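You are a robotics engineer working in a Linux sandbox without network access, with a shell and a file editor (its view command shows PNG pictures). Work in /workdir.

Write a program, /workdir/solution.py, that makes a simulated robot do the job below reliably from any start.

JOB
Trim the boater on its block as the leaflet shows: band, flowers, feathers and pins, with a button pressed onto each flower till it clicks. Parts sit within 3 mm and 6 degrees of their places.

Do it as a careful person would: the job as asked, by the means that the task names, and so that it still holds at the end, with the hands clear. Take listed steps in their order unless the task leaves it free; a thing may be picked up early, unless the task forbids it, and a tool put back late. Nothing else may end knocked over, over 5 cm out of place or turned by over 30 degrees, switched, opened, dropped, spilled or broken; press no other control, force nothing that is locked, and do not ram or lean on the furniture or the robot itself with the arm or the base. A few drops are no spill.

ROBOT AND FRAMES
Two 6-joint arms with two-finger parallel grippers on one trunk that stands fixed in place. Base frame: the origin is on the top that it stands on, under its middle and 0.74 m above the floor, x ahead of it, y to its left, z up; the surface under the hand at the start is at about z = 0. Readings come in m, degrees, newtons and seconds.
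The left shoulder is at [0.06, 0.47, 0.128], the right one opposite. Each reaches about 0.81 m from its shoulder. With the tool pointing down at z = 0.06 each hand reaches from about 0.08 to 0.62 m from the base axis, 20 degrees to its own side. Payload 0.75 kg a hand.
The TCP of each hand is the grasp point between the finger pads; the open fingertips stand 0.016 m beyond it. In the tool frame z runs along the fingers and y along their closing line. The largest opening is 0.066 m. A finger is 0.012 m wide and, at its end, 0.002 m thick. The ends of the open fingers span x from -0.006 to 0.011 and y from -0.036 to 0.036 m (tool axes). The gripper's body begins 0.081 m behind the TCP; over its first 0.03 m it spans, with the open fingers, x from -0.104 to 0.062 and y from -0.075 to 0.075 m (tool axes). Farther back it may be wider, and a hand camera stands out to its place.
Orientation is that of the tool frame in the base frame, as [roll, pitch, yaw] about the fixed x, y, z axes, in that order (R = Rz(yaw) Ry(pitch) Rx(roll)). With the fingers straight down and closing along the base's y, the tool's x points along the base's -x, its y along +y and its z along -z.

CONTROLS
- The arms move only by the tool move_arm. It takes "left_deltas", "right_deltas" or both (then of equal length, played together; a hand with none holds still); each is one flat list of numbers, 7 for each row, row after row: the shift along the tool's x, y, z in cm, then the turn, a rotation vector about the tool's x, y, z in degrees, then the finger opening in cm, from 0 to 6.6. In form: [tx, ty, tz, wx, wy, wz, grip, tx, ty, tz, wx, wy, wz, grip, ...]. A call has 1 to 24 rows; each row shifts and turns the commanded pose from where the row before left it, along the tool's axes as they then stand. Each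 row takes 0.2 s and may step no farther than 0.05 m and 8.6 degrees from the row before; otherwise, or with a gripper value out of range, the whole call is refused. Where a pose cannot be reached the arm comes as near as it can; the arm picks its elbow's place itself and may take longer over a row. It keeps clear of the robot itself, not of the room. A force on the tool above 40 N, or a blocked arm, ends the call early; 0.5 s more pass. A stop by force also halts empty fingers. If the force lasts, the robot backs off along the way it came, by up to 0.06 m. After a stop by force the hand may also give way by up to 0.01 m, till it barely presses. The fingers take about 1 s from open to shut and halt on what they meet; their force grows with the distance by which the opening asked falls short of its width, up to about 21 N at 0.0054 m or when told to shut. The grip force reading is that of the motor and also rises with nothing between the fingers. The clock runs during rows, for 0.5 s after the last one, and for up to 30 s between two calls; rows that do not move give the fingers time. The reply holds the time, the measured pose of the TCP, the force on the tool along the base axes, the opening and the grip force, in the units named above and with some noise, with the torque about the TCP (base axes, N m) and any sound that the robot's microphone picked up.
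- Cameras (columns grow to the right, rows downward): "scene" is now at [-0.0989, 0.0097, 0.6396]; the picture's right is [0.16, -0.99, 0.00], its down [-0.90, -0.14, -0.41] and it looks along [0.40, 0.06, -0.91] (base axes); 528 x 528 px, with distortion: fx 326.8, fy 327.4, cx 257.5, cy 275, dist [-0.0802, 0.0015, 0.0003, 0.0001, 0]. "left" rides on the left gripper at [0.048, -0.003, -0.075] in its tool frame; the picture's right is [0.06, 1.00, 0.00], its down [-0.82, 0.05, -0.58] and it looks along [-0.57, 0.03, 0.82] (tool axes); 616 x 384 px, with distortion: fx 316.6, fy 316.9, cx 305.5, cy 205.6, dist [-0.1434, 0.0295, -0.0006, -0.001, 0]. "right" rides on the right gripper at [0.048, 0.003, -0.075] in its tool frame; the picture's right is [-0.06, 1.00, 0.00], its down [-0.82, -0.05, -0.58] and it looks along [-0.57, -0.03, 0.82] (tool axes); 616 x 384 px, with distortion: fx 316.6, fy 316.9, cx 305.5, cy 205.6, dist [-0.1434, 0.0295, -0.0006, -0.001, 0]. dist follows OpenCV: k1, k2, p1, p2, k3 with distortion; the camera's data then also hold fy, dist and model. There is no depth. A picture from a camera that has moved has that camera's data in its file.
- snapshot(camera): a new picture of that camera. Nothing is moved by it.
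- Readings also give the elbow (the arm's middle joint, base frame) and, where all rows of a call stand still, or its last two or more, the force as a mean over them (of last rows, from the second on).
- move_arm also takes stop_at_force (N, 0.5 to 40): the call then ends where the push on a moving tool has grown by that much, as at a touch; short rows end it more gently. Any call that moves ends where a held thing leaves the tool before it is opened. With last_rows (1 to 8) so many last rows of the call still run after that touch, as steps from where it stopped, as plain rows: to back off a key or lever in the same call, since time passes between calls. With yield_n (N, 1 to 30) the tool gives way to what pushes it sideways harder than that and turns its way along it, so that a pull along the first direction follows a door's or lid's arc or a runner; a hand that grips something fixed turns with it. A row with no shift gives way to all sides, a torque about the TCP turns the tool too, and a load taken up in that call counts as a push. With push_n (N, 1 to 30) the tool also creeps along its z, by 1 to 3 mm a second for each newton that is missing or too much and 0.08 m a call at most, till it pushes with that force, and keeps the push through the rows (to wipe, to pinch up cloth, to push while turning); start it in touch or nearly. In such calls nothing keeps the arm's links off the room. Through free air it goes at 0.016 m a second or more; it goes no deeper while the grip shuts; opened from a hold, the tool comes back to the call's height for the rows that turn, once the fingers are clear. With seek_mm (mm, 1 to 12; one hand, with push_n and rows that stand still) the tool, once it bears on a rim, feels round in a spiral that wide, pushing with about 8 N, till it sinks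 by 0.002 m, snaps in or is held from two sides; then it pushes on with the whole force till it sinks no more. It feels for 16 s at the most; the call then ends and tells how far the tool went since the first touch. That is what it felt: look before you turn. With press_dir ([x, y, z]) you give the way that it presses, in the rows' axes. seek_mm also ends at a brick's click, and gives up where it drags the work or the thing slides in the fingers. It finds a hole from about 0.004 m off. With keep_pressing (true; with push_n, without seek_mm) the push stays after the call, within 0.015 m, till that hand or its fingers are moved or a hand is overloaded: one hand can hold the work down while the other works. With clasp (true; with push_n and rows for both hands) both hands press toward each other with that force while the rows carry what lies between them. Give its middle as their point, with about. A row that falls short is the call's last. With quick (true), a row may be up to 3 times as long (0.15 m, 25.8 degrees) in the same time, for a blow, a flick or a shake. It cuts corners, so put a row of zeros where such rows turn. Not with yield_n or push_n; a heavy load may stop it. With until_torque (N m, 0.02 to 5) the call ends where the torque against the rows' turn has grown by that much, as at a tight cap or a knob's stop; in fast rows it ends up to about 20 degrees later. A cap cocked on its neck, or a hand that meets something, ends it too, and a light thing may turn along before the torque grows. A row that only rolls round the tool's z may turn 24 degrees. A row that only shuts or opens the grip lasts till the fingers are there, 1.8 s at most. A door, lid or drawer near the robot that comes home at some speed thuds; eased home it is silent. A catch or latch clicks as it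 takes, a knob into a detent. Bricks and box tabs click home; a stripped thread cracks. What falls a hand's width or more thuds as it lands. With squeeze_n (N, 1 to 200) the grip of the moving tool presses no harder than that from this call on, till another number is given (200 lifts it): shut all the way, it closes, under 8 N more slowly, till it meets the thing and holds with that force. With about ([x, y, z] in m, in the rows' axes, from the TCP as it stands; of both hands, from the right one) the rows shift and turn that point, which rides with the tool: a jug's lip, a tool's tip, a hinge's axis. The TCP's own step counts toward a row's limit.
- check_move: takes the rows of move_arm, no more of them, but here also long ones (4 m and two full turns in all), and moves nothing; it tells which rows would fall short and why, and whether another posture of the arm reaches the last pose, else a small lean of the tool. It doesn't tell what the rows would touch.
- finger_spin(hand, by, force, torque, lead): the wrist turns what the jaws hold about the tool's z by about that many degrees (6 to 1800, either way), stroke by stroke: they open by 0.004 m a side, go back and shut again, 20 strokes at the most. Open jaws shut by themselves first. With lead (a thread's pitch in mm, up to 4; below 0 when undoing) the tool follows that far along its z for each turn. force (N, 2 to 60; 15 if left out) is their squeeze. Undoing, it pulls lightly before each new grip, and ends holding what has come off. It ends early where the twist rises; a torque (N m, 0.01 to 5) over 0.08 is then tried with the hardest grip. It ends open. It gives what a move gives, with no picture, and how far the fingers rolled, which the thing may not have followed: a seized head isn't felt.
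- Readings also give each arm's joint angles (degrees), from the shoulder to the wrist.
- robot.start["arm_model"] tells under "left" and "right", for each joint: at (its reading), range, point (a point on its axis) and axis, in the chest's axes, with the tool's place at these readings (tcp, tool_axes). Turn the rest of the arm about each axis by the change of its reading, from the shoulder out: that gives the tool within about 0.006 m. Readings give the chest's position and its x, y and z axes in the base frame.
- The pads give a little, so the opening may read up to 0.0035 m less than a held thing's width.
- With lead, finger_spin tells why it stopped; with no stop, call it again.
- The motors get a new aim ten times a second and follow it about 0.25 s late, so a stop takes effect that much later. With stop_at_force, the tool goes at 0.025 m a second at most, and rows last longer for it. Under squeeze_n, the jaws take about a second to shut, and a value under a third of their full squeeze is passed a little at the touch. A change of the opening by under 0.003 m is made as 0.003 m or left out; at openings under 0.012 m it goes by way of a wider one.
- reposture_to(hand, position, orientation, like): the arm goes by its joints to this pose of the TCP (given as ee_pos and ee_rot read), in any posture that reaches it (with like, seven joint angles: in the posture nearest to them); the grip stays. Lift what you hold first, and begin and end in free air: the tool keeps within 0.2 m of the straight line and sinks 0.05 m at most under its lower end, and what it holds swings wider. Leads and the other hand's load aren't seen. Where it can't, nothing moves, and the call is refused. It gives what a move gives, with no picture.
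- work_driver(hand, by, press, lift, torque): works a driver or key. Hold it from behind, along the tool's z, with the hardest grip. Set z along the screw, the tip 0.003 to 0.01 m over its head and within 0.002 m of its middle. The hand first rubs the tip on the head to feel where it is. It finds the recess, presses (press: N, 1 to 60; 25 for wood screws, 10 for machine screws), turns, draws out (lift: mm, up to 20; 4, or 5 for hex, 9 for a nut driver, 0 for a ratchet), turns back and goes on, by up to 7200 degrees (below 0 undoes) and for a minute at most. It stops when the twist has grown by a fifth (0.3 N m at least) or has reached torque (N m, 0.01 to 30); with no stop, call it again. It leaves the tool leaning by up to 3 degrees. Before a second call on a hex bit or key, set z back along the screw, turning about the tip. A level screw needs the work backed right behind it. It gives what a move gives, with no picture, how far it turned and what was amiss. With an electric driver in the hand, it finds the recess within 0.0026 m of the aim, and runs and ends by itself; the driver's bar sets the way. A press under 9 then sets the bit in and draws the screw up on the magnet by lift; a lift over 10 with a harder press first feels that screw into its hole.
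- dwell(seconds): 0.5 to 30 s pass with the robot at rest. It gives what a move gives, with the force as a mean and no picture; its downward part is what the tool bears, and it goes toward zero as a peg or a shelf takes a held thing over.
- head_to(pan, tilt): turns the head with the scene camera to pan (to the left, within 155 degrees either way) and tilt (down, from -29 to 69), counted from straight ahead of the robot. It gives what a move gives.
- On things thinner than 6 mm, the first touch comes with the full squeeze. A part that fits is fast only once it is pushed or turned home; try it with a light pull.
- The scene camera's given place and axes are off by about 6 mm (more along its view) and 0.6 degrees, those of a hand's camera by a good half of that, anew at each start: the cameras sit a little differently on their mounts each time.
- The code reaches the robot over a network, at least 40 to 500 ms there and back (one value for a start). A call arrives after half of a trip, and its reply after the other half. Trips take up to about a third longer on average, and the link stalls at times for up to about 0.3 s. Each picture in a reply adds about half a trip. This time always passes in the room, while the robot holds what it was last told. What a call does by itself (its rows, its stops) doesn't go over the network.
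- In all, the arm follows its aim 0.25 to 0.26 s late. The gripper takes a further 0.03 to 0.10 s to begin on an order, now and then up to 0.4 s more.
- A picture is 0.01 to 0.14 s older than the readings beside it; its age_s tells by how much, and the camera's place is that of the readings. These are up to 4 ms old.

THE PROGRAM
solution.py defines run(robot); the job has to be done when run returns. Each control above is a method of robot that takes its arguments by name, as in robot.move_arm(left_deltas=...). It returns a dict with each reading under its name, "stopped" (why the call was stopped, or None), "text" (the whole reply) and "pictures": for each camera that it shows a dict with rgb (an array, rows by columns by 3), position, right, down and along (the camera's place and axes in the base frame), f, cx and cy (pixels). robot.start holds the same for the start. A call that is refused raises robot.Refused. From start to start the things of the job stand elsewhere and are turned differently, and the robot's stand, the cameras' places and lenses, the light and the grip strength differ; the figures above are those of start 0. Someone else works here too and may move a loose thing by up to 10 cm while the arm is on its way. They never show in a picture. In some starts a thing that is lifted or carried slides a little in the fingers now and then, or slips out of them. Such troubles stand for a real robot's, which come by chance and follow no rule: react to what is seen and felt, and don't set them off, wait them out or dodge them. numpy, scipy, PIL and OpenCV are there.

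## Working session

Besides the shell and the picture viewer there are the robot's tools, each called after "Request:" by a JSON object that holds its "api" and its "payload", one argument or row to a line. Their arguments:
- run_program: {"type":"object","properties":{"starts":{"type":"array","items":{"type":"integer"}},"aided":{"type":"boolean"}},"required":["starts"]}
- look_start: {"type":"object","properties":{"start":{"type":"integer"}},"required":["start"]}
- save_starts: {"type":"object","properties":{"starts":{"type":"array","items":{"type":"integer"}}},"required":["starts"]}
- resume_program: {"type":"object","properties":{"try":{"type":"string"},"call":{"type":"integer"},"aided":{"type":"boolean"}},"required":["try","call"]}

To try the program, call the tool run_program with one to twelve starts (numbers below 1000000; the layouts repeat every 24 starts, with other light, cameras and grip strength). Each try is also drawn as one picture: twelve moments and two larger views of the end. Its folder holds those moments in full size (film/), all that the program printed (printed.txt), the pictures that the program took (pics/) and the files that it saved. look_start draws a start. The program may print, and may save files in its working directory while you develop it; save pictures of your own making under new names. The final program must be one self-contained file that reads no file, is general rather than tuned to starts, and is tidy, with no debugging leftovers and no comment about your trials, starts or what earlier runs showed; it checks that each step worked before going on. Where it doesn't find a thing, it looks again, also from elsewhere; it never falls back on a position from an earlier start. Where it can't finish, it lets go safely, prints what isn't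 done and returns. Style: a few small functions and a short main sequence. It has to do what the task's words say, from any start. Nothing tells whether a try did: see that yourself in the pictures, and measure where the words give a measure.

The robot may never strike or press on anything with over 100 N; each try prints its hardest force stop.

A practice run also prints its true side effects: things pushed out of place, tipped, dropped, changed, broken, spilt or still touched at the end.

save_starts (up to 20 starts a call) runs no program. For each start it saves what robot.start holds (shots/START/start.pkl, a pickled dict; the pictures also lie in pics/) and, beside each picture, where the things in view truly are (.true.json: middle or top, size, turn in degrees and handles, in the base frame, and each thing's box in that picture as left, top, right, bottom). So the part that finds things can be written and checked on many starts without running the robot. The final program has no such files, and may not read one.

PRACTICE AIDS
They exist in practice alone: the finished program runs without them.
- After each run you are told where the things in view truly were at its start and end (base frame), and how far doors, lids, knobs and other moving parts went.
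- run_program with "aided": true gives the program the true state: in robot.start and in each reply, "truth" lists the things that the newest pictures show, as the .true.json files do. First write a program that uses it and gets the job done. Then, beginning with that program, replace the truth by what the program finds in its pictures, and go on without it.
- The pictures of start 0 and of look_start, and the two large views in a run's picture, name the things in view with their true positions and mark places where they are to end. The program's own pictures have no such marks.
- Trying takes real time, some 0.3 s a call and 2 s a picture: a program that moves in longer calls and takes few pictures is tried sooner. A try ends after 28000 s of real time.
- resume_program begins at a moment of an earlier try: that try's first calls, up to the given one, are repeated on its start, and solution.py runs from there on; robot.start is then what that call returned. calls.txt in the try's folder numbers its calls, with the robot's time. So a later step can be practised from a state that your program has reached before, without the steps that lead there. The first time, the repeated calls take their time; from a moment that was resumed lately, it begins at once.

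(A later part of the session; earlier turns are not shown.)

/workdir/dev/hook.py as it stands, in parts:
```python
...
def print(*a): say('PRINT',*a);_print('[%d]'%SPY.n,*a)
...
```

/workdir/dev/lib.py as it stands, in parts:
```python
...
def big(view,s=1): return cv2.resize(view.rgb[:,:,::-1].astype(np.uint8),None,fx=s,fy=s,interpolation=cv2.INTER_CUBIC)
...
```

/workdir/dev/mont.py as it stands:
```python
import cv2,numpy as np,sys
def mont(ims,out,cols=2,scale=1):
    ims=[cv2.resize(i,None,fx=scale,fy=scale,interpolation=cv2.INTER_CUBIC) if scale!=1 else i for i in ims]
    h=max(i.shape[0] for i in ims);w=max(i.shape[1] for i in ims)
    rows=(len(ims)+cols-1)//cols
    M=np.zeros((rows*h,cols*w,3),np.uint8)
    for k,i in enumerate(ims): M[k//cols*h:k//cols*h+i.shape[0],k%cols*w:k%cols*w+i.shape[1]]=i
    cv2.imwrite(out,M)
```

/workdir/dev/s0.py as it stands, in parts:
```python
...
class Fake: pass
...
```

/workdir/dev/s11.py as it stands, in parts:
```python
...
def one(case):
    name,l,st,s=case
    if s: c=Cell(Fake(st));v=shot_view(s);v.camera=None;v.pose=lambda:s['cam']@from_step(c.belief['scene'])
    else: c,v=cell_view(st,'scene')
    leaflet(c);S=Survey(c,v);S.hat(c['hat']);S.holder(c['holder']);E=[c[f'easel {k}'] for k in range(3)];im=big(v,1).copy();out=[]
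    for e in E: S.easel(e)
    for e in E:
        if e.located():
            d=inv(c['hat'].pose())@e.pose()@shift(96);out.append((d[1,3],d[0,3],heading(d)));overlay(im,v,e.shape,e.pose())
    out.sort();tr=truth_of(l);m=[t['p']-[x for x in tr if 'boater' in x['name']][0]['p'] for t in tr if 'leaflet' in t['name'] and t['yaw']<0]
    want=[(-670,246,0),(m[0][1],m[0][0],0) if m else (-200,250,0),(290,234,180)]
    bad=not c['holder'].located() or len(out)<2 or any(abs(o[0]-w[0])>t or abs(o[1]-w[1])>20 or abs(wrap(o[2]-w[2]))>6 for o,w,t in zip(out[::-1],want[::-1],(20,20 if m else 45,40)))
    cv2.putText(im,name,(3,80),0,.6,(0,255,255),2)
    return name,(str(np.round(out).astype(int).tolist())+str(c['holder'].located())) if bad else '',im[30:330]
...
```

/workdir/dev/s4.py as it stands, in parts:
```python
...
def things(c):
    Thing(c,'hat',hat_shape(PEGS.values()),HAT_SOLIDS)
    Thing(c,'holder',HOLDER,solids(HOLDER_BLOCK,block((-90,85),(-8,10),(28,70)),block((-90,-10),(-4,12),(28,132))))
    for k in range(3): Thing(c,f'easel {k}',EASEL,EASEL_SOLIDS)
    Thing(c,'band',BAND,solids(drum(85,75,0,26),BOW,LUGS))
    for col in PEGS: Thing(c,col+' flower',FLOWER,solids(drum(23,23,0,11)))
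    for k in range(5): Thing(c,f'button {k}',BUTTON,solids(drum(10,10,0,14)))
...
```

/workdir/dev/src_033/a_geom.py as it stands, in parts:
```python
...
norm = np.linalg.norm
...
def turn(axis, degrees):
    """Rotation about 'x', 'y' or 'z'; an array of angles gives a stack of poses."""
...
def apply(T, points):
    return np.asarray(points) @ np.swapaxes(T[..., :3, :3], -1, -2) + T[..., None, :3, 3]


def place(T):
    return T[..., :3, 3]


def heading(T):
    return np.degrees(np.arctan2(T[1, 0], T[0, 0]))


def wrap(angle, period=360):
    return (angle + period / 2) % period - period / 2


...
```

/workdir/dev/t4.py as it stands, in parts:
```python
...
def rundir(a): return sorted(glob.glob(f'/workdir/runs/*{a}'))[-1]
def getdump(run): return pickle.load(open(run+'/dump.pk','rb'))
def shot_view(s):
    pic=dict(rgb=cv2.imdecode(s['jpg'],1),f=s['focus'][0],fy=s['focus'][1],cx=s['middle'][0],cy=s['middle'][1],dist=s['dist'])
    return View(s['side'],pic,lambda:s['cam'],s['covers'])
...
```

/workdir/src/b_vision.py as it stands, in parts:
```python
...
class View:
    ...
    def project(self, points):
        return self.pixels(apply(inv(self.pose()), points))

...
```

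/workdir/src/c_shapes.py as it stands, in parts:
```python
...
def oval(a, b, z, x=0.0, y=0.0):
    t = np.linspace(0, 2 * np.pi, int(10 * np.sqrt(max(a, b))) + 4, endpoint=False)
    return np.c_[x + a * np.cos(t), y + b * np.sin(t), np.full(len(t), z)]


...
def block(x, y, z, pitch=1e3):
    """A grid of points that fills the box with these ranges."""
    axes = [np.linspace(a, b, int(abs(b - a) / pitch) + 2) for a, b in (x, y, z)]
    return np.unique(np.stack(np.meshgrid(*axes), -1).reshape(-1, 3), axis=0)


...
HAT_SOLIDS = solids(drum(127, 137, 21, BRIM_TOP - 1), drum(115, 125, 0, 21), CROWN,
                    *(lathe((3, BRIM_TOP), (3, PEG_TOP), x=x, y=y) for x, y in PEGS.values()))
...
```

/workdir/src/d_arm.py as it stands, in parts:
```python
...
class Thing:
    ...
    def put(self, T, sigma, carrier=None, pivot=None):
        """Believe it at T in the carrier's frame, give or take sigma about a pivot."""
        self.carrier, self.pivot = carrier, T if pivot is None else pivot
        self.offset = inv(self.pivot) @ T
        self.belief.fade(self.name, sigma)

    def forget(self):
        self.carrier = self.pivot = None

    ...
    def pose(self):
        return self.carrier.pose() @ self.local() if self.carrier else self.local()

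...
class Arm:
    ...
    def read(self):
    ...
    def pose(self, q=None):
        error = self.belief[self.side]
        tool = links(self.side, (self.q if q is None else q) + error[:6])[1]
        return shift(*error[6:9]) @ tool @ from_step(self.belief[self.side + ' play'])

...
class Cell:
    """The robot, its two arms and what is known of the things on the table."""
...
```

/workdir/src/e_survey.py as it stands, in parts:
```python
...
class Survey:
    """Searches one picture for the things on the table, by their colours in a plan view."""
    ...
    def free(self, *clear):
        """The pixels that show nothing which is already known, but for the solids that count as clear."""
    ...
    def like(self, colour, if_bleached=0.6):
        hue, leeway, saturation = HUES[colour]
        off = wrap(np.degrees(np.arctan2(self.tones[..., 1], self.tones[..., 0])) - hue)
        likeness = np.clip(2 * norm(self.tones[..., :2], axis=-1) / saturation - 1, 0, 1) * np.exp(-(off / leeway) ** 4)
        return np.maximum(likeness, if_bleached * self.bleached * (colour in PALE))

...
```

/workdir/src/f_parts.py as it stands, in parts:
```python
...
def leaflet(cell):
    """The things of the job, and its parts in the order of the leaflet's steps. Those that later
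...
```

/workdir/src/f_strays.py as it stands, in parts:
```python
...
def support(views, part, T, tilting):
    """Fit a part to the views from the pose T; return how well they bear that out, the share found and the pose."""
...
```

```bash
cd /workdir && cat src/h_work.py; cat dev/m4.py; cat dev/hook.py
```

```text
# ---------------------------------------------------------------- looking

IN_HAND = np.array([1.5, 0.5, 1.5, 2, 4, 2])      # spread of a part's pose about the pads
SLIDE = np.array([5, 0.5, 5, 2, 10, 2])           # what it may slide on the way
NUDGE = (0.7, 0.7, 0.1, 0.1, 0.1, 1)              # what a touch may move the hat and its band
SIGHT = PADS @ turn('y', -28)                     # its z is the camera's line of sight to the pads


def survey(cell, view):
    """Search a view for whatever is not located. The head's view renews what lies on the table."""
    search, hat, holder = Survey(cell, view), cell['hat'], cell['holder']
    loose = [t for t in cell.things.values() if isinstance(t, Part) and t.kind.search and not t.carrier]
    if view.camera is None:
        for thing in [part for part in loose if not part.known] + [holder]:
            thing.forget()
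        if not hat.located() or cell.see(view, hat) < 0.5:
            hat.forget()
    for thing, find in ((hat, search.hat), (holder, search.holder)):
        if not thing.located():
            find(thing)
    if hat.located():
        for easel in [t for t in cell.things.values() if t.shape is EASEL and cell.room is None]:
            search.easel(easel)
        for part in loose:
            if not part.located():
                part.kind.search(search, part)
        if view.camera is None:
            cell.room = search.room()


def all_views(cell):
    """Views of the table: from the head, then from the hands, round the hat and farther out."""
    for pan in (0, 35, -35, 0):
        yield cell.snapshot(pan)
    for radius, tilt in ((130, 30), (280, 0)) if cell['hat'].located() else ():
        for angle in (180, 240, 290, 340, 120, 70, 20):
            point = place(cell['hat'].pose() @ turn('z', angle) @ shift(radius))
            try:
                yield view_from(cell.arms, point, 260, angle + 180, tilt)
            except Trouble:
                continue


def find(thing):
    for view in all_views(thing.cell):
        survey(thing.cell, view)
        if isinstance(thing, Part) and thing.lost is not None and not thing.located():
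            was = apply(thing.lost, [thing.kind.patch.middle])[0]
            point = find_patch([view], thing, was, [BRIM_TOP], 0.1)
            if point is not None:
                thing.put(shift(*point - was) @ thing.lost, SLIDE)
        if thing.located():
            return
    raise Trouble(f'the {thing.name} is not to be seen')


def calibrate(arm):
    """Learn an arm's errors from its camera's views of the hat and of its own fingertips, which are
    surest to be found when they are close together."""
    cell, hat, side = arm.cell, arm.cell['hat'], SIDE[arm.side]
    for yaw, tilt, distance, opening in ((-50, 15, 300, 26), (10, 10, 270, 50), (-100, 30, 250, 66)):
        view = view_from([arm], place(hat.pose()) + (0, 0, 35), distance, yaw * side, tilt, opening)
        covers, view.covers = view.covers, []
        fit(cell.belief, view, finger_shape(arm.width), arm.pose, 0.6)
        view.covers = covers
        cell.see(view, hat, 0.6)


def see_hat(view, part):
    """Find the hat by its brim and bare pegs, then by the other parts on it, the plainest first."""
    cell, hat = part.cell, part.cell['hat']
    hat.shape = hat_shape(peg for colour, peg in PEGS.items() if cell[f'{colour} flower'].carrier is not hat)
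    marks = [t for t in cell.things.values() if t.carrier is hat and t is not part and t.kind.period]
    marks.sort(key=lambda t: (t is cell['band'], norm(view.project([place(t.pose())]) - view.size * (0.5, 0.3))))
    return max(cell.see(view, thing, 0.55) for thing in [hat] + marks)


def take_bearings(arm, part):
    """A picture, in which the hat and the other parts on it are found; say how well they showed."""
    view = arm.snapshot()
    return view, see_hat(view, part)


def glance(arm, part, least=0.45):
    """Refine the belief with a picture of a part; say if it showed."""
    return arm.cell.see(take_bearings(arm, part)[0], part, least) >= least


def check_hold(arm, part):
    """See how a part sits in the fingers, as it may have slid; say if the hat showed too."""
    if not holds(arm, part.grip):
        raise Trouble(f'the {part.name} has slipped')
    if part.grip.lean or part.kind.tip and not part.grip.sets:
        return False
    belief, (view, bearings) = part.belief, take_bearings(arm, part)
    view.pose = lambda: arm.pose() @ SIGHT @ from_step(belief['illusion']) @ inv(SIGHT) @ arm.mount()

    def refit(sigma, keep, least):
        belief.fade('illusion', (0, 0, part.kind.illusion, 5 * part.slim, 5 * part.slim, 0))
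        before = belief.mean.copy(), belief.cov.copy()
        belief.fade(part.name, part.spread(sigma), keep)
        share = arm.cell.see(view, part, least)
        if share < least:
            belief.mean, belief.cov = before
        return share

    share = refit(IN_HAND, 0.7, 0.7)
    clearly = max(0.6, share + 0.15)
    if share < 0.7 and not (part.grip.sets and refit(SLIDE, 0, clearly) >= clearly):
        refit(IN_HAND, 0.7, 0.45)
    return bearings > 0.4


def check_colour(view, flower):
    """Sunlight bleaches the pale flowers, so from the head one may have been taken for another."""
    search, top = Survey(flower.cell, view), apply(flower.pose(), FLOWER_FACE)
    shares = {flower.cell[f'{colour} flower']: search.share(search.like(colour, 0), top) for colour in PEGS}
    other = max(shares, key=shares.get)
    if shares[other] > 2 * shares[flower] + 0.1 and not other.carrier:
        other.put(flower.pose(), standing(3, 3))
        other.known = True
        raise Gone(flower)


def first_look(arm, part):
    """Make sure of a part, and of what stands close by it, before reaching for it."""
    cell, view = arm.cell, arm.snapshot()
    see_hat(view, part)
    if part.carrier is cell['holder']:
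        cell.see(view, part.carrier, 0.55)
    if not part.stands():
        share = cell.see(view, part)
    else:
        yaws = {360: (-12, -6, 0, 6, 12), 60: (0, 20, 40), 0: (0,)}[part.kind.period]
        share = cell.match(view, part, part.pose() @ turn('z', yaws), standing(5, 20 / len(yaws)))
    if share < 0.5:
        raise Gone(part)
    if part.kind is KINDS['flower'] and part.stands():
        check_colour(view, part)
    for other in cell.things.values():
        if isinstance(other, Part) and other is not part and other.located() and not other.carrier:
            if norm(place(other.pose() - part.pose())) < 90:
                cell.see(view, other, 0.6)


def at_rest(view, part, least):
    """Find a part near where it was let go; say if it showed. A feather may lean to its curved side,
    and a flower may have spun."""
    T, seat, shares = part.spot if part.carrier is part.seat else part.local(), part.carrier, []
    guesses = (T @ turn('x', (0, -4.3)) if part.kind is KINDS['feather'] else
               T @ turn('z', range(0, 60, 12)) if part.kind is KINDS['flower'] else [T])
    for guess in guesses:
        part.rest(guess, seat)
        shares.append(part.cell.see(view, part, 2))
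    part.rest(guesses[np.argmax(shares)], seat)
    return part.cell.see(view, part, least) >= least


def views_of(part, arms):
    """Close views of a part, from one side after another."""
    cell, middle = part.cell, apply(part.pose(), part.cloud).mean(0) if not part.carrier else place(part.pose())
    inward = np.degrees(np.arctan2(*(place(cell['hat'].pose()) - middle)[1::-1]))
    yaw, distance = (-40, 270) if part is cell['band'] else (inward / 4, 190)
    nudged(cell)
    for aside in (0, 50, -50):
        view = view_from(arms, middle, distance, yaw + aside, 30)
        see_hat(view, part)
        yield view


def examine(part):
    """Find out from three sides how a part lies that has gone astray."""
    views, arms, T = [], list(part.cell.arms), part.pose()
    for view in views_of(part, arms):
        view.pose, arms[:] = view.pose().copy, [view.camera]
        views.append(view)
    part.forget()
    point = find_patch(views, part, apply(T, [part.kind.patch.middle])[0], range(5, 130, 5), 0.04)
    share, found = (0, T) if point is None else recognise(views, part, point)
    part.put(found, part.spread(np.array([2, 2, 2, 3, 3, 3])))
    if share < 0.55:
        part.put(T, SLIDE)
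        raise Gone(part)
    if part.stands():
        part.put(shift(*found[:2, 3]) @ turn('z', heading(found)), standing(2, 3))
    part.seen = True


def inspect(part):
    """Make sure of a part on the hat or in the holder."""
    cell = part.cell
    for view in views_of(part, cell.arms):
        if part.carrier is cell['holder']:
            cell.match(view, part.carrier, part.carrier.pose() @ turn('z', (0, -4, 4)), standing(5, 3))
        part.seen = at_rest(view, part, 0.6)
        if part.seen:
            return
    raise Gone(part)


class Gone(Trouble):
    """A part is not where it was believed to be."""

    def __init__(self, part):
        super().__init__(f'the {part.name} is not where it was')
        holder = part.cell['holder']
        part.cell.doubts.append(place(part.pose()))
        if part.carrier is part.seat or part.troubles > 1:
            part.stray()
        (holder if part.carrier is holder and part.troubles < 3 else part).forget()


# ---------------------------------------------------------------- handling

def holds(arm, grip):
    return 0.45 * grip.width < arm.width + 1 < grip.width + 5


def back_off(arm, way=STANDOFF):
    arm.line(arm.pose() @ shift(0, 0, -10), 4, rest=0, push=0)
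    arm.line(arm.pose() @ shift(0, 0, 10 - way), 15)


def close_on(arm, part, grip, tool, pose=None):
    """From the standoff, bring the fingers round a part, or round another pose of it, and shut them."""
    def target(back=0):
        return (pose or part.pose)() @ tool @ shift(0, 0, -back)

    arm.line(target(24), 12)
    if not glance(arm, part, 0.35) and not pose:
        back_off(arm)
        raise Gone(part)
    there = arm.descend(target(), within=0.8, along=target()[:3, 2]) < 4
    if there:
        arm.grip(0, squeeze_n=grip.squeeze)
    if not (there and holds(arm, grip)):
        arm.grip(grip.opening)
        back_off(arm)
        raise Trouble(f'the fingers missed the {part.name}')
    held = inv(arm.pose()) @ target() @ inv(grip.tool)
    held[1, 3] -= (held @ grip.tool @ PADS)[1, 3]
    part.grip, part.fumbled = grip, False
    part.put(held, part.spread(IN_HAND), arm, PADS)


def pick(part):
    rest, seen = onward(part, ways_to_set(part)), None
    for _ in range(3):
        _, arm, grip, tool = choose_grip(part, rest)
        standoff = part.pose() @ tool @ shift(0, 0, -STANDOFF)
        if arm is seen and norm(to_step(inv(arm.pose()) @ standoff)) < 25:
            break
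        arm.other().park()
        arm.opening = grip.opening
        arm.travel(standoff)
        first_look(arm, part)
        seen = arm
    arm.opening, seated = grip.opening, part.carrier
    close_on(arm, part, grip, tool)
    if seated:
        arm.line(shift(0, 0, part.kind.entry + 5) @ arm.pose(), 4, push=0)
        arm.line(shift(0, 0, 30) @ arm.pose())
    else:
        back_off(arm)
    check_hold(arm, part)


def lower(arm, part, goal, entry, drop):
    """Bring a held part to `drop` above goal(); it slips into something for the last `entry` millimetres.
    If it lands on the rim, it is lifted and tried a little aside."""
    def tool(height, aside=(0, 0)):
        T = shift(0, 0, height) @ goal() @ inv(part.local())
        sight = turn('z', heading(T @ SIGHT @ turn('y', -90)))
        return shift(*sight[:2, :2] @ aside) @ T

    def reach(height, within, stride=6, patience=20):
        tip = apply(part.local(), [(0, 0, part.kind.tip)])[0]
        left = arm.descend(tool(height, aside), tip, within, 2 if height > drop else 1.2, stride, patience=patience)
        if height < entry:
            nudged(part.cell)
        look(height)
        return left < 4

    def look(height):
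        if not check_hold(arm, part) and height > entry > 0:
            find(part.cell['hat'])
            raise Trouble('the hat was not where it was believed')

    arm.other().park()
    arm.travel(tool(entry + 35))
    nudged(part.cell)
    look(entry + 35)
    stages = [height for height in (22, 8) if drop + 3 < height < entry - 10] + [drop]
    for *aside, patience in part.kind.tries:
        reach(entry + 11, 2, 12)
        arrived = reach(entry + 4, 0.5) and all(reach(height, 1.2, 6, patience) for height in stages)
        off = place(part.pose() - goal())
        if not entry or arrived and off[2] < drop + 3.5 and (norm(off[:2]) < 4 or part.kind.tip):
            return
        arm.line(shift(0, 0, max(tool(entry + 18)[2, 3] - arm.pose()[2, 3], 5)) @ arm.pose(), 4, push=0)
        check_hold(arm, part)
    part.fumbled = not part.kind.tip
    raise Trouble(f'the {part.name} does not go home')


def nudged(cell):
    for name in ('hat', 'band'):
        cell.belief.loosen(name, NUDGE)


def let_go(arm, part, T, seat):
    """Ease the fingers off a part that should now come to the pose T on its seat, and check it."""
    if part.grip.squeeze > 4:
        arm.grip(0, squeeze_n=2)
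    arm.grip(min(part.grip.opening, arm.width + 12))
    part.rest(T, seat)
    part.settings, part.seen = part.settings + (seat is part.seat), False
    nudged(part.cell)
    back_off(arm, 60)
    part.seen = at_rest(take_bearings(arm, part)[0], part, 0.5)


def straighten(part):
    """Line up a part that is twisted or leans in its place, by a pinch where it should be."""
    _, arm, grip, tool = cheapest(ways_to_hold(part, part.goal(), 1, part.cell.arms, part.kind.rights),
                                  f'straighten the {part.name}')
    arm.other().park()
    arm.opening = grip.opening
    arm.travel(part.goal() @ tool @ shift(0, 0, -STANDOFF))
    glance(arm, part)
    close_on(arm, part, grip, tool, part.goal)
    if grip.sets:
        arm.line(shift(0, 0, 2) @ arm.pose(), 2, push=0)
        check_hold(arm, part)
        arm.descend(part.goal() @ inv(part.local()), place(part.local()), 0.5, 1.5)
    let_go(arm, part, part.spot, part.seat)


def hand_over(giver, part):
    giver.other().park()
    _, taker, grip, meeting = choose_meeting(giver, part)
    giver.travel(meeting @ inv(part.local()))
    check_hold(giver, part)
    taker.opening = grip.opening
    taker.travel(part.pose() @ grip.tool @ shift(0, 0, -STANDOFF))
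    if not glance(taker, part):
        part.belief.loosen(part.name, SLIDE)
        if not glance(taker, part):
            raise Trouble(f'the {taker.side} hand does not see the {part.name}')
    close_on(taker, part, grip, grip.tool)
    giver.grip(giver.width + 20)
    back_off(giver)


def set_down(arm, part):
    spot = choose_relay(arm, part)
    lower(arm, part, lambda: spot, 0, 1.5)
    let_go(arm, part, spot, None)
    part.seen &= not part.grip.lean


def deliver(part):
    """Put a held part in its place, or pass it on toward a better grip."""
    arm, settings = part.holder(), ways_to_set(part)
    way, least = next((way, least) for way, least in zip(settings, onward(part, settings))
                      if way.arm is arm and way.grip is part.grip)
    if way.cost <= min(least + 2, HOPELESS) and not part.fumbled:
        spot = part.spot @ way.tool @ inv(part.grip.tool)
        lower(arm, part, lambda: part.seat.pose() @ spot, part.kind.entry, part.kind.drop)
        let_go(arm, part, spot, part.seat)
    elif part.kind.tip and not part.grip.lean:
        hand_over(arm, part)
    else:
        set_down(arm, part)


def press(button):
    """Bear down on a button with the shut fingertips, harder and harder, till it clicks."""
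    cell, choices = button.cell, []
    tips = shift(3, 0, 16)
    tilts = np.repeat((0, 12, 24), 12)
    tools = np.array([hand_pose((0, 0, BUTTON_TOP), 30 * k, tilt) @ inv(tips) for k, tilt in enumerate(tilts)])
    for arm in cell.arms:
        poses = np.array([shift(0, 0, height) @ button.goal() @ tools for height in (0, 40)])
        costs = strain(arm, poses, 0, cell.bodies(*cell.arms, button)).max(0) + tilts / 8
        choices.append(Choice(costs.min(), arm, None, tools[costs.argmin()]))
    _, arm, _, tool = cheapest(choices, f'press the {button.name}')
    arm.other().park()
    arm.opening = 0
    arm.travel(shift(0, 0, 30) @ button.goal() @ tool)
    arm.grip(0, squeeze_n=200)
    glance(arm, button)
    arm.descend(shift(0, 0, 3) @ button.goal() @ tool, place(tips))
    start, clicks = arm.aim(button.goal() @ tool), cell.clicks
    for force in range(5, 46, 5):
        arm.follow([start], push=force)
        if cell.clicks > clicks:
            break
    arm.line(shift(0, 0, 40) @ arm.pose(), 5, push=0)
    nudged(cell)
    if cell.clicks == clicks:
        raise Trouble(f'the {button.name} did not click')


# ---------------------------------------------------------------- the job

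def recover(part):
    """After a trouble: note if a part was lost, trust it no more unseen, and get the hands clear."""
    arm = part.holder()
    if arm:
        arm.grip(0, squeeze_n=part.grip.squeeze)
    if arm and not holds(arm, part.grip):
        part.stray()
        if norm(place(part.pose() - part.goal())) < 70:
            part.rest(part.spot, part.seat)
        else:
            part.forget()
    elif part.located() and not part.carrier:
        if part.troubles > 1:
            part.cell.doubts += [place(part.pose())] * (part.lost is None)
            part.stray()
        part.forget()
    part.seen = False
    for arm in part.cell.arms:
        if arm.pose()[2, 3] < 150:
            arm.line(shift(0, 0, min(170 - arm.pose()[2, 3], 90)) @ arm.pose(), 6, push=0)


def next_step(part, clicked):
    """What brings a part nearer to being attached, or None if it is."""
    if not part.cell['hat'].located():
        return lambda part: find(part.cell['hat'])
    if part.holder():
        return deliver
    if clicked:
        return None
    if not part.located():
        return find
    if not part.seen and (part.carrier or part.lost is not None):
        return inspect if part.carrier else examine
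    if not part.sits():
        return straighten if part.kind.rights and part.sits(10, 45) else pick
    return press if part.base else None


def attach(part):
    """Bring a part to its place from wherever it is; say whether that worked."""
    clicks, failed, part.seen = part.cell.clicks, False, False
    for attempt in range(40):
        try:
            if failed:
                recover(part)
            if part.base and (failed or not attempt) and not part.holder() and not attach(part.base):
                break
            step, failed = next_step(part, part.base and part.cell.clicks > clicks), False
            if step is None:
                return True
            step(part)
        except (Trouble, part.cell.robot.Refused) as trouble:
            print(f'{trouble}; trying again')
            part.troubles, failed = part.troubles + 1, True
            if part.troubles > 7:
                break
    return False


def withdraw(arm):
    """Leave what a hand still holds on the table, and get the hand clear."""
    with suppress(Trouble, arm.cell.robot.Refused):
        if arm.load():
            set_down(arm, arm.load())
    with suppress(Trouble, arm.cell.robot.Refused):
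        arm.opening = arm.opening if arm.load() else 66
        arm.park()


def run(robot):
    cell = Cell(robot)
    parts = leaflet(cell)
    try:
        find(cell['hat'])
        for arm in cell.arms[::-1]:
            calibrate(arm)
        survey(cell, cell.snapshot())
        while parts and attach(parts[0]):
            parts.pop(0)
    except (Trouble, robot.Refused) as trouble:
        print(trouble)
    for arm in cell.arms:
        withdraw(arm)
    print('Not done: ' + ', '.join(dict.fromkeys(part.name for part in parts)) if parts else 'The boater is trimmed.')

# drop parts on purpose, once each, and let the program rescue them
_deliver=deliver
RNG=None;SPILL=set()
def deliver(p):
    if p.name not in SPILL: return _deliver(p)
    SPILL.discard(p.name);arm=p.holder();arm.other().park();hat=p.cell['hat'];rng=RNG;band=p.name=='band'
    for k in range(40):
        a=rng.uniform(80,280);r=rng.uniform(25,150) if band else rng.uniform(70,125) if rng.random()<.7 else rng.uniform(140,190)
        T=shift(*place(hat.pose()))@turn('z',a)@shift(r,0,(115 if r<110 or band else 85)-p.kind.tip)
        W=arm.pose(arm.aim(hand_pose(place(T),-SIDE[arm.side]*rng.uniform(20,90),np.degrees(np.arccos(-p.grip.tool[2,2])))))
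        R=from_step(np.r_[0,0,0,rng.normal(0,4 if band else 22,2),0])@shift(*-place(W))@W
        T=shift(*place(T))@R@shift(*-place(p.local()))
        if joint_margin(arm.aim(T))<5: continue
        try: arm.travel(T);break
        except Trouble: pass
    arm.grip(66 if band else arm.width+14);arm.grip(arm.opening)
    raise Trouble('SPILT '+p.name)
def run(robot):
    global RNG
    RNG=rng=np.random.default_rng(int(abs(robot.start['pictures']['scene']['position'][0])*1e6)+int(robot.start['pictures']['scene']['rgb'].sum()%1000))
    cell = Cell(robot);parts = leaflet(cell);find(cell['hat'])
    for arm in cell.arms[::-1]: calibrate(arm)
    survey(cell, cell.snapshot())
    for p in dict.fromkeys(parts):
        if rng.random()<CHANCE[p.name.split()[-1]]: SPILL.add(p.name)
    for p in parts:
        if p.name.split()[-1] not in DO: continue
        if p.troubles<8 and not attach(p):
            print('FAILED',p.name)
            for arm in cell.arms: withdraw(arm)
            if p.name=='band': break
    for arm in cell.arms: withdraw(arm)
CHANCE=dict(band=1,flower=1,button=0,pin=0,feather=0);DO=('band','flower')

# ======== development hooks
import pickle, os, sys, time as _time, traceback
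np.set_printoptions(precision=1, suppress=True, linewidth=200)
LOG=[];SHOTS=[];SPY=None;CELL=None
def say(*a): LOG.append('[%d] '%SPY.n+' '.join(str(x) for x in a))
_print=print
def print(*a): say('PRINT',*a);_print('[%d]'%SPY.n,*a)
class Spy:
    def __init__(s, robot): s.r=robot; s.start=robot.start; s.Refused=robot.Refused; s.log=[]; s.n=0; s.hat=None; s.truth=robot.start.get('truth'); s.last=robot.start
    def __getattr__(s, name):
        f=getattr(s.r,name)
        def call(**kw):
            out=f(**kw); s.n+=1
            if out.get('truth'):
                s.truth=out['truth'];s.hat=([t for t in s.truth if 'boater' in t['name']] or [s.hat])[0]
                if s.hat and s.hat not in s.truth: s.truth=s.truth+[s.hat]
            if 'time' in out: s.last=out
            s.log.append((s.n,name,kw,{k:v for k,v in out.items() if k not in ('pictures','text')}))
            extra=[l for l in out['text'].split('\n') if not l.startswith(('time','left','right','chest','head','taken','truth','stops so far'))]+[k+': '+str(v) for k,v in out.items() if 'out of reach' in k]
            if out.get('stopped') or (extra and name!='check_move' and name!='snapshot'): say('  !!',name,(out.get('stopped') or '')[:90] or ' | '.join(extra)[:200])
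            return out
        return call
def true(t):
    key={'hat':'boater'}.get(t.name,t.name.replace(' flower',' felt') if t.name.endswith('flower') else t.name if 'feather' in t.name else t.name.split()[-1])
    c=[x for x in SPY.truth or [] if (key in x['name'] if key!='pin' else 'hat pin' in x['name'])]
    if t.located(): c.sort(key=lambda x:norm(np.array(x['centre'])*1e3-place(t.pose())))
    return (np.array(c[0]['centre'])*1e3,c[0]['yaw'],c[0]['tilt']) if c else ()
def where(t):
    if not t.located(): return t.name+' ?'
    T=t.pose();return '%s %s yaw %.1f tilt %.1f'%(t.name,place(T),heading(T),np.degrees(np.arccos(min(T[2,2],1))))+(' TRUE %s %s %s'%true(t) if true(t) else '')
def shot(v):
    SHOTS.append(dict(n=SPY.n,side=v.camera.side if v.camera else 'scene',fits=[],cam=v.pose(),covers=v.covers,focus=v.focus,middle=v.middle,dist=v.dist,jpg=cv2.imencode('.jpg',v.rgb.astype(np.uint8),[1,97,cv2.IMWRITE_JPEG_SAMPLING_FACTOR,cv2.IMWRITE_JPEG_SAMPLING_FACTOR_444])[1]));v.shot=SHOTS[-1];return v
def wrap_(owner,name,after):
    f=getattr(owner,name) if owner else globals().get(name)
    if f is None: return
    def g(*a,**k):
        out=f(*a,**k);after(out,*a,**k);return out
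    setattr(owner,name,g) if owner else globals().__setitem__(name,g)
wrap_(Arm,'snapshot',lambda v,*a:shot(v));wrap_(Cell,'head_view',lambda v,*a:shot(v))
def _cell(out,c,r):
    global CELL;CELL=c
wrap_(Cell,'__init__',_cell)
_fit=fit
def fit(belief,view,shape,pose,least=0.5,hidden=None):
    T0=inv(view.pose())@pose(); s=_fit(belief,view,shape,pose,least,hidden)
    if hasattr(view,'shot') and least<2:
        view.shot['fits'].append(dict(shape=[tuple(l) for l in shape],before=T0,after=inv(view.pose())@pose(),share=s,least=least,world=pose())); view.shot['cam']=view.pose()
    return s
def fits():
    return ' '.join('%.2f(%.1f)'%(f['share'],norm(place(f['after']-f['before']))) for f in SHOTS[-1]['fits'])
gi=lambda p,g:[k for k,x in enumerate(p.kind.grips+p.kind.rescues) if x is g][0]
wrap_(None,'survey',lambda o,c,v:say('survey',*[t.name.split()[0][:3]+t.name.split()[-1][0]+('(%d,%d)'%tuple(t.pose()[:2,3]) if t.located() else '?') for t in c.things.values() if not t.carrier]))
wrap_(None,'calibrate',lambda o,a:say('calibrated',a.side,[' '.join('%.2f'%f['share'] for f in s['fits']) for s in SHOTS[-3:]],a.belief[a.side]))
wrap_(None,'glance',lambda o,a,p,*r:say('   glance',a.side[0],fits(),where(p)))
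wrap_(None,'check_hold',lambda o,a,p:say('   hold',a.side[0],fits(),where(p),'| in hand',to_step(p.grip.tool@p.local()),'w%.1f'%a.width))
wrap_(None,'at_rest',lambda o,v,p,l:say('   rest',fits(),where(p),'off',to_step(inv(p.goal())@p.pose()) if p.carrier and p.seat.located() else ''))
wrap_(None,'examine',lambda o,p:say(' EXAMINED',where(p)))
wrap_(None,'find_patch',lambda o,v,p,*r:say('  patch',len(v),o))
wrap_(None,'recognise',lambda o,v,p,pt:say('  recognised %.2f'%o[0],place(o[1]),'tilt %d'%np.degrees(np.arccos(np.clip(o[1][2,2],-1,1)))))
wrap_(None,'inspect',lambda o,p:say(' inspected',p.name,p.sits()))
wrap_(None,'straighten',lambda o,p:say(' straightened',p.name,p.sits()))
wrap_(None,'first_look',lambda o,a,p:say('   first',a.side[0],fits(),where(p)))
wrap_(None,'choose_grip',lambda o,p,r:say('GRIP',p.name,o.arm.side,gi(p,o.grip),'%.1f'%o.cost))
wrap_(None,'choose_meeting',lambda o,a,p:say(' meeting',gi(p,o.grip),'%.1f'%o.cost,place(o.tool),heading(o.tool)))
wrap_(None,'choose_relay',lambda o,a,p:say(' relay',place(o)))
wrap_(None,'close_on',lambda o,a,p,*r:say(' closed %.1f'%a.width,to_step(p.grip.tool@p.local())))
wrap_(Arm,'descend',lambda o,a,T,*r,**k:say('   descend left %.1f'%o,to_step(inv(T)@a.pose()),SPY.last[a.side+'_wrist_force']))
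wrap_(None,'let_go',lambda o,a,p,*r:say(' let go','hat',*true(CELL['hat']),'band',*true(CELL['band'])))
_cc=check_colour
def check_colour(view,f):
    s=Survey(f.cell,view);top=apply(f.pose(), FLOWER_FACE)
    say('   colour',f.name,*['%s %.2f'%(c,s.share(s.like(c,0),top)) for c in PEGS]);_cc(view,f)
wrap_(None,'press',lambda o,p:say(' pressed'))
def judge():
    hat=true(CELL['hat'])
    if not hat: return
    H=shift(*hat[0][:2])@turn('z',hat[1]+90);out=['hat yaw %d'%(hat[1]+90)]
    MID={'band':(4.4,0,13),'flower':(0,0,5.5),'button':(0,0,7),'pin':(0,0,10.3),'feather':(0,1.4,41.5)}
    for p in CELL.things.values():
        if isinstance(p,Part) and p.grip and true(p):
            G=H@(p.spot if p.seat is CELL['hat'] else CELL['band'].spot@p.spot);c,yaw,tilt=true(p)
            d=c-apply(G,[MID[p.name.split()[-1]]])[0];y=wrap(yaw-heading(G),p.kind.period) if p.kind.period else 0
            out.append('%s%s %.0f,%.0f,%.0f y%.0f t%d%s'%(p.name[0],p.name.split()[-1][:2],*d,y,tilt,' BAD' if norm(d)>3 or np.hypot(y,tilt)>6 else ''))
    print(' | '.join(out))
_run=run
def run(robot):
    global SPY;SPY=spy=Spy(robot);t0=_time.process_time()
    try:
        _run(spy)
        if spy.truth: CELL.snapshot();judge()
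    except Exception: print(traceback.format_exc()[-1200:])
    print('calls',spy.n,'pictures',len(SHOTS),'time',spy.last['time'],'cpu %.0f'%(_time.process_time()-t0),'MB',__import__('resource').getrusage(0).ru_maxrss//1024)
    pickle.dump(dict(log=spy.log,shots=SHOTS,start={k:v for k,v in robot.start.items() if k!='pictures'}),open('dump.pk','wb'));open('log.txt','w').write('\n'.join(LOG)+'\n')
```

```bash
cd /workdir && cat dev/t4.py dev/s0.py dev/sub.py; ls runs | tail -20; grep -n "SPILT\|EXAMINED\|recognised\|patch" runs/034_start210/log.txt | head -20; cat runs/034_start210/printed.txt | tail -5
```

```text
exec(open('/workdir/dev/lib.py').read())
def rundir(a): return sorted(glob.glob(f'/workdir/runs/*{a}'))[-1]
def getdump(run): return pickle.load(open(run+'/dump.pk','rb'))
def shot_view(s):
    pic=dict(rgb=cv2.imdecode(s['jpg'],1),f=s['focus'][0],fy=s['focus'][1],cx=s['middle'][0],cy=s['middle'][1],dist=s['dist'])
    return View(s['side'],pic,lambda:s['cam'],s['covers'])
def shots(run,ns,out='pics/a.png',cols=3,crop=None,k=1,marks=True):
    D=getdump(run);ims=[]
    for s in D['shots']:
        if s['n'] not in ns: continue
        v=shot_view(s);im=big(v,k)
        for f in s['fits'] if marks else []: overlay(im,v,[Layer(*l) for l in f['shape']],v.pose()@f['after'],k,.8)
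        if crop: im=im[crop[1]*k:crop[3]*k,crop[0]*k:crop[2]*k].copy()
        cv2.putText(im,str(s['n'])+' '+' '.join('%.2f'%f['share'] for f in s['fits']),(3,14),0,.5,(0,255,255),1);ims.append(im)
    mont(ims,out,cols)
if __name__=='__main__':
    run=rundir(sys.argv[1]);ns=[int(x) for x in sys.argv[2].split(',')]
    shots(run,ns,cols=int(sys.argv[3]) if len(sys.argv)>3 else 3,crop=eval(sys.argv[4]) if len(sys.argv)>4 else None,k=int(sys.argv[5]) if len(sys.argv)>5 else 1,marks=len(sys.argv)<7)
exec(open('/workdir/dev/t4.py').read().split("if __name__")[0])
def stray_sets(): 
    for run in sorted(glob.glob('/workdir/runs/03[3-9]*')):
        if os.path.exists(run+'/strays.pk'):
            S={s['n']:s for s in getdump(run)['shots']}
            yield run.split('/')[-1],[dict(k,shot=S[k['n']]) for k in pickle.load(open(run+'/strays.pk','rb'))]
class Fake: pass
def rebuild(k):
    r=Fake();r.start=k['reply'];cell=Cell(r);leaflet(cell)
    for a in cell.arms:
        cell.belief.mean[cell.belief.slots[a.side]]=k['errors'][a.side]
    cell.belief.cov*=0
    for t in cell.things.values():
        t.forget()
        if t.name in k['poses']: t.put(k['poses'][t.name],(.3,)*3+(.1,)*3)
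    v=shot_view(k['shot']);v.camera=next((a for a in cell.arms if a.side==k['shot']['side']),None)
    return cell,v
def key(name): return name.replace(' flower',' felt') if name.endswith('flower') else name if 'feather' in name else 'hat pin' if 'pin' in name.split() else name.split()[-1]
def sub(f,*pairs):
    f='/workdir/'+(f if '/' in f else 'src/'+f+'.py');s=open(f).read()
    for a,b in zip(pairs[::2],pairs[1::2]):
        assert s.count(a)==1,(f,a,s.count(a));s=s.replace(a,b)
    open(f,'w').write(s)
def between(f,a,b,new):
    f='/workdir/'+(f if '/' in f else 'src/'+f+'.py');s=open(f).read();assert s.count(a)==1,a;i=s.index(a);j=s.index(b,i) if b else len(s)
    open(f,'w').write(s[:i]+new+s[j:])
032_start131
032_start58
033_start200
033_start201
033_start202
033_start203
033_start204
033_start205
033_start206
033_start207
033_start208
033_start209
034_start210
034_start211
034_start212
034_start213
034_start214
034_start215
034_start216
034_start217
12:[38] PRINT SPILT band; trying again
14:[42]   patch 1 None
16:[44]   patch 1 None
18:[46]   patch 1 None
20:[48]   patch 1 None
22:[51]   patch 1 None
24:[55]   patch 1 None
26:[57]   patch 1 [460.  36.  25.]
27:[64]   patch 3 None
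30:[66]   patch 1 None
32:[68]   patch 1 None
34:[70]   patch 1 None
36:[72]   patch 1 None
38:[75]   patch 1 None
40:[79]   patch 1 None
42:[81]   patch 1 [460.  36.  25.]
43:[88]   patch 3 None
46:[90]   patch 1 None
48:[92]   patch 1 None
50:[94]   patch 1 None
[184] the band is not where it was; trying again
[208] the band is not where it was; trying again
[208] FAILED band
[210] hat yaw 2 | bba 39,19,41 y50 t36 BAD
[210] calls 210 pictures 82 time 636.7 cpu 210 MB 189
```

```bash
cd /workdir && cat dev/lib.py | head -40; python3 - <<'E'
exec(open('/workdir/dev/t4.py').read().split("if __name__")[0])
ims=[]
for st in range(210,218):
    run=rundir('034_start%d'%st);D=getdump(run)
    n0=int([l for l in open(run+'/log.txt') if 'SPILT' in l][0].split(']')[0][1:])
    s=[s for s in D['shots'] if s['n']>n0 and s['side']=='scene'][0]
    v=shot_view(s);im=big(v,1)[60:330,120:420].copy();ims.append(im)
    print(st,n0,[(s['n'],s['side'][0]) for s in D['shots'] if s['n']>n0][:8])
mont(ims,'pics/a.png',4)
E
```

```text
import sys,glob,pickle,json,time,os
sys.path.append('/workdir/dev')
from mont import mont
for f in sorted(glob.glob('/workdir/src/[a-z]_*.py')): exec(compile(open(f).read(),f,'exec'))
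np.set_printoptions(precision=1,suppress=True,linewidth=200)
def big(view,s=1): return cv2.resize(view.rgb[:,:,::-1].astype(np.uint8),None,fx=s,fy=s,interpolation=cv2.INTER_CUBIC)
def dots(im,uv,col=(0,0,255),s=1,r=1):
    for u,v in np.reshape(uv,(-1,2)):
        if abs(u)<5000 and abs(v)<5000: cv2.circle(im,(int(((u+.5)*s-.5)*16),int(((v+.5)*s-.5)*16)),int(r*16),col,-1,cv2.LINE_AA,4)
def overlay(im,view,shape,T,s=1,r=1):
    e=outline(view,shape,inv(view.pose())@T)
    if len(e.points)==0: return
    m,st=edge_offsets(view,e,2);ok=(st>.05)&(abs(m)<1.2);uv=view.pixels(e.points)
    dots(im,uv[ok],(0,255,0),s,r);dots(im,uv[~ok],(0,0,255),s,r)
def given(p):
    T=shift(*np.multiply(p['position'],1e3));T[:3,:3]=np.transpose([p['right'],p['down'],p['along']]);return T
def gview(p,cam='scene'):
    T=given(p);return View(cam,p,lambda:T)
def truth_of(layout):
    T={}
    for f in glob.glob(f'/workdir/shots/{layout%24}/pics/*.true.json'):
        for t in json.load(open(f))['things']: T[(t['name'],tuple(t['centre']))]=t
    return [dict(t,p=np.array(t['centre'])*1e3) for t in T.values()]
def collected():
    return {int(f.split('start')[1].split('/')[0]):pickle.load(open(f,'rb')) for f in sorted(glob.glob('/workdir/runs/016*/views.pk'))}
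210 38 [(42, 's'), (44, 's'), (46, 's'), (48, 's'), (51, 'l'), (55, 'r'), (57, 'r'), (60, 'l')]
211 37 [(41, 's'), (43, 'l'), (45, 'l'), (47, 'l'), (49, 's'), (51, 'l'), (53, 'l'), (55, 'l')]
212 38 [(42, 's'), (44, 'l'), (46, 'l'), (48, 'l'), (50, 's'), (52, 'l'), (54, 'l'), (56, 'l')]
213 39 [(43, 's'), (45, 'l'), (47, 'l'), (49, 'l'), (51, 's'), (53, 'l'), (55, 'l'), (57, 'l')]
214 40 [(45, 's'), (48, 'l'), (50, 'l'), (52, 'l'), (56, 's'), (59, 'l'), (61, 'l'), (63, 'l')]
215 39 [(44, 's'), (47, 'l'), (49, 'l'), (51, 'l'), (54, 's'), (57, 'l'), (59, 'l'), (61, 'l')]
216 40 [(45, 's'), (48, 'l'), (50, 'l'), (52, 'l'), (55, 's'), (58, 'l'), (60, 'l'), (62, 'l')]
217 37 [(42, 's'), (44, 's'), (47, 'l'), (49, 'l'), (51, 'l'), (55, 's'), (57, 's'), (59, 's')]
```

View /workdir/pics/a.png

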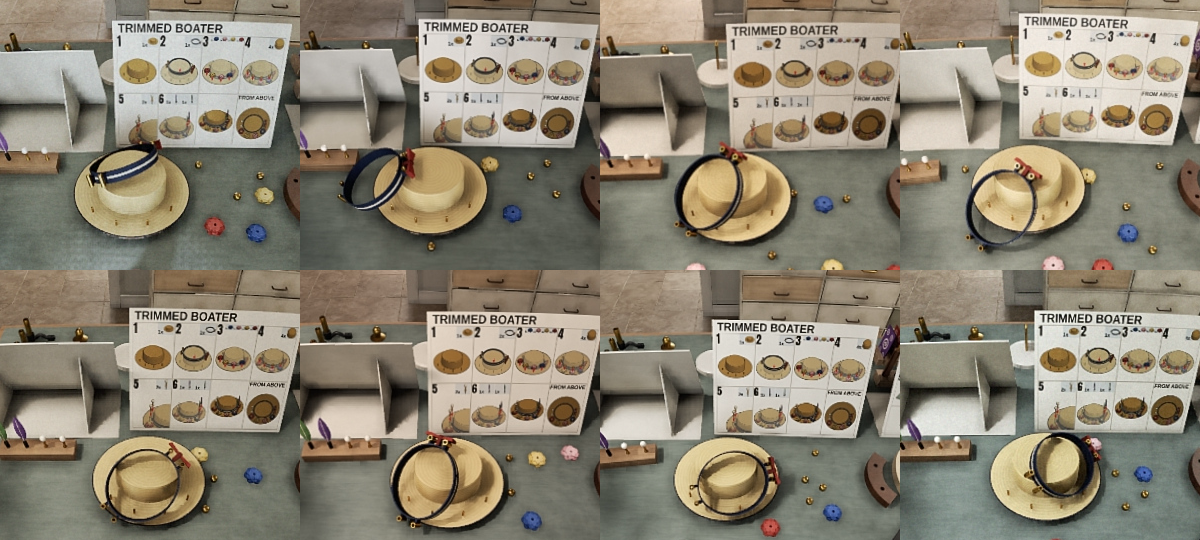

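```bash
cd /workdir && cat > dev/b1.py <<'E'
exec(open('/workdir/dev/s0.py').read())
def case(st,tag='034'):
    run=rundir(f'{tag}_start{st}');D=getdump(run);log=open(run+'/log.txt').read().split('\n')
    n0=int([l for l in log if 'SPILT' in l][0].split(']')[0][1:])
    replies={n:o for n,_,_,o in D['log'] if 'left_ee_pos' in o}
    lost=[f['world'] for s in D['shots'] if s['n']<=n0 for f in s['fits'] if len(f['shape'])==6][-1]
    hat=[f['world'] for s in D['shots'] if s['n']>n0 for f in s['fits'] if len(f['shape'])==3 and f['shape'][0][0] is None and f['share']>.5][0]
    easels=[f['world'] for s in D['shots'][:3] for f in s['fits'] if len(f['shape'])==1 and len(f['shape'][0][1])==2]
    tr=[t for n,_,_,o in D['log'] if n>n0+2 for t in o.get('truth') or [] if 'band' in t['name']][0]
    drop=max(n for n in replies if n<=n0);out=[]
    for s in [s for s in D['shots'] if s['n']>n0]:
        r=Fake();r.start=replies[max(n for n in replies if n<=s['n'])];cell=Cell(r);leaflet(cell);cell.belief.cov*=0
        for t in cell.things.values(): t.forget()
        cell['hat'].put(hat,(.3,)*3+(.1,)*3)
        for k,T in enumerate(easels[:3]): cell[f'easel {k}'].put(T,(.3,)*3+(.1,)*3)
        v=shot_view(s);v.camera=next((a for a in cell.arms if a.side==s['side']),None);out.append((cell,v))
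        if len(out)>9: break
    r=Fake();r.start=replies[drop];c=Cell(r);a=min(c.arms,key=lambda a:norm(place(a.pose()-hat)))
    return out,hat,tr,a.pose()
E
cat > dev/b2.py <<'E'
exec(open('/workdir/dev/b1.py').read())
WALL=np.vstack([oval(83,73,z)[::3] for z in (3,13,23)]);KNOT=block((90,104),(-28,28),(8,22),10)
def find_band(views,part,near):
    rng=np.random.default_rng(part.troubles);images=[]
    for view in views:
        s=Survey(part.cell,view);free=s.free(*HAT_SOLIDS)
        dark=np.clip(-s.tones[...,2]/0.5-1,0,1)
        images.append(np.dstack([np.maximum(s.like('navy'),0.6*dark),s.like('red')])*free[...,None])
    N=3000
    poses=turn('z',rng.uniform(0,360,N))@turn('y',rng.uniform(0,45,N))@turn('z',rng.uniform(0,360,N))
    poses[:,:3,3]=np.c_[near[:2]+rng.normal(0,50,(N,2)),rng.uniform(0,80,N)]
    for spread in 12*0.8**np.arange(10):
        score=0
        for view,image in zip(views,images):
            blurred=cv2.GaussianBlur(image,None,0.5+0.6*spread*view.focus[0]/norm(place(view.pose())-near))
            at=lambda pts:cv2.remap(blurred,view.project(apply(poses,pts)).astype(np.float32),None,cv2.INTER_LINEAR).mean(1)
            score=score+(at(WALL)[:,0]+0.3*at(KNOT)[:,1])/len(views)
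        score=score*(poses[:,2,2]>0.65)*(apply(poses,WALL)[...,2].min(1)>-3)*(apply(poses,WALL)[...,2].min(1)<45)
        best=poses[np.argsort(-score)[:N//15]]
        poses=np.repeat(best,15,0)@turn('x',rng.normal(0,spread/2,N))@turn('y',rng.normal(0,spread/2,N))@turn('z',rng.normal(0,2*spread,N))
        poses[:,:3,3]+=rng.normal(0,spread/1.5,(N,3))
    return score.max(),best[0]
if __name__=='__main__':
  ims=[]
  for st in range(210,218):
    out,hat,tr,tool=case(st);c=np.array(tr['centre'])*1e3
    print(st,'TRUE',c,tr['yaw'],tr['tilt'])
    hands=[o for o in out if o[1].camera]
    for name,sel in (('head',out[:1]),('hand',hands[:1]),('both',out[:1]+hands[:1])):
        cell=sel[-1][0];views=[v for _,v in sel];p=cell['band'];t=time.time()
        sc,T=find_band(views,p,place(hat)+(0,0,50));t=time.time()-t
        _,share,F=support(views,p,T,6);p.forget()
        f=lambda T:'%s yaw %.0f tilt %.0f'%(apply(T,[(4.4,0,13)])[0]-c,wrap(heading(T)-tr['yaw']),np.degrees(np.arccos(T[2,2]))-tr['tilt'])
        print('  ',name,'%.2f'%sc,f(T),'-> %.2f'%share,f(F),'%.1fs'%t)
E
python3 dev/b2.py
```

```text
210 TRUE [381.  35.  79.] -38.0 36
   head 0.43 [-11.    3.1  -7.1] yaw -170 tilt 13 -> 0.63 [-5.2  3.9 -0.3] yaw -160 tilt 2 0.9s
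   hand 0.37 [ 11.2  17.8 -18.5] yaw -128 tilt 2 -> 0.50 [ 16.1  19.9 -14.7] yaw -129 tilt -1 0.8s
   both 0.26 [-102.1 -115.   -20.4] yaw -83 tilt 13 -> 0.30 [-102.1 -115.   -20.4] yaw -83 tilt 13 1.5s
211 TRUE [336. 146.  65.] -88.0 31
   head 0.83 [ 18.6   2.  -15.2] yaw 1 tilt -2 -> 0.72 [ 20.6   2.5 -17.1] yaw 4 tilt -0 0.8s
   hand 0.56 [ 11.6   1.6 -14.3] yaw 161 tilt 3 -> 0.67 [ 11.5   4.1 -11.6] yaw 151 tilt 8 0.8s
   both 0.65 [ 8.2 -2.2 -1.3] yaw 2 tilt -3 -> 0.81 [ 6.8 -1.1  0.8] yaw 3 tilt -1 1.5s
212 TRUE [309.  69.  82.] -38.0 31
   head 0.47 [-7.3 -3.3  1.1] yaw -1 tilt -0 -> 0.96 [-6.8 -4.   0.1] yaw -1 tilt 0 0.8s
   hand 0.39 [ -9.5  -9.8 -21.5] yaw -151 tilt 3 -> 0.31 [ -9.5  -9.8 -21.5] yaw -151 tilt 3 0.7s
   both 0.41 [-6.8 -5.6  1.1] yaw -5 tilt -1 -> 0.98 [-6.5 -5.3 -0.7] yaw -1 tilt 0 1.6s
213 TRUE [255.  74.  69.] -44.0 33
   head 0.56 [ 11.3  -0.5 -12.6] yaw 10 tilt 6 -> 0.84 [ 13.9   0.3 -13.3] yaw 11 tilt 7 0.9s
   hand 0.51 [ 9.  -1.5 -4.1] yaw 1 tilt 1 -> 0.88 [ 5.9  0.8 -1.9] yaw 3 tilt 1 0.8s
   both 0.49 [4.  1.5 1.5] yaw 0 tilt -2 -> 0.95 [ 5.   1.  -0.7] yaw -0 tilt 0 1.4s
214 TRUE [238. -17.  83.] -57.0 33
   head 0.40 [-2.6 -0.5 -3.2] yaw 2 tilt -5 -> 0.96 [-3.5  0.  -2.5] yaw 1 tilt -2 0.8s
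   hand 0.50 [ -3.7   5.8 -10.2] yaw -141 tilt 0 -> 0.44 [ -3.    5.1 -14.8] yaw -134 tilt 6 0.8s
   both 0.36 [-3.  -1.7 -3.3] yaw 1 tilt -3 -> 0.97 [-5.7 -0.1 -0.2] yaw -1 tilt 0 1.5s
215 TRUE [254.  21.  81.] -23.0 31
   head 0.50 [-8.2  4.2 -0.1] yaw 0 tilt -1 -> 0.97 [-7.7  3.3 -0.3] yaw -1 tilt 0 0.8s
   hand 0.47 [-12.9   2.7 -14. ] yaw -161 tilt 1 -> 0.55 [-12.3   2.6 -12.7] yaw -159 tilt 6 0.7s
   both 0.45 [-7.   3.  -1.6] yaw 2 tilt -1 -> 0.98 [-7.5  2.9 -0.5] yaw -1 tilt 0 1.5s
216 TRUE [239.  -2.  79.] -71.0 34
   head 0.43 [ -6.1 -51.5  -6.2] yaw -92 tilt 15 -> 0.44 [ -6.1 -59.8  -6.7] yaw -97 tilt 24 0.8s
   hand 0.65 [ 19.1  -4.7 -27.3] yaw -76 tilt 4 -> 0.67 [ 19.1  -2.5 -25.4] yaw -60 tilt 11 0.7s
   both 0.46 [-10.1 -61.  -17.2] yaw -89 tilt 15 -> 0.31 [-10.1 -61.  -17.2] yaw -89 tilt 15 1.5s
217 TRUE [283. -72.  77.] -49.0 32
   head 0.61 [ 47.5  -1.2 -51.1] yaw 1 tilt -17 -> 0.84 [ 46.4   2.2 -51. ] yaw 0 tilt -5 0.8s
   hand 0.45 [ 28.   -8.7 -45.9] yaw -112 tilt -13 -> 0.35 [ 28.   -8.7 -45.9] yaw -112 tilt -13 0.8s
   both 0.37 [12.1 -1.1 -7. ] yaw 2 tilt -1 -> 0.68 [ 5.5  5.2 -1.2] yaw 7 tilt -1 1.4s
```

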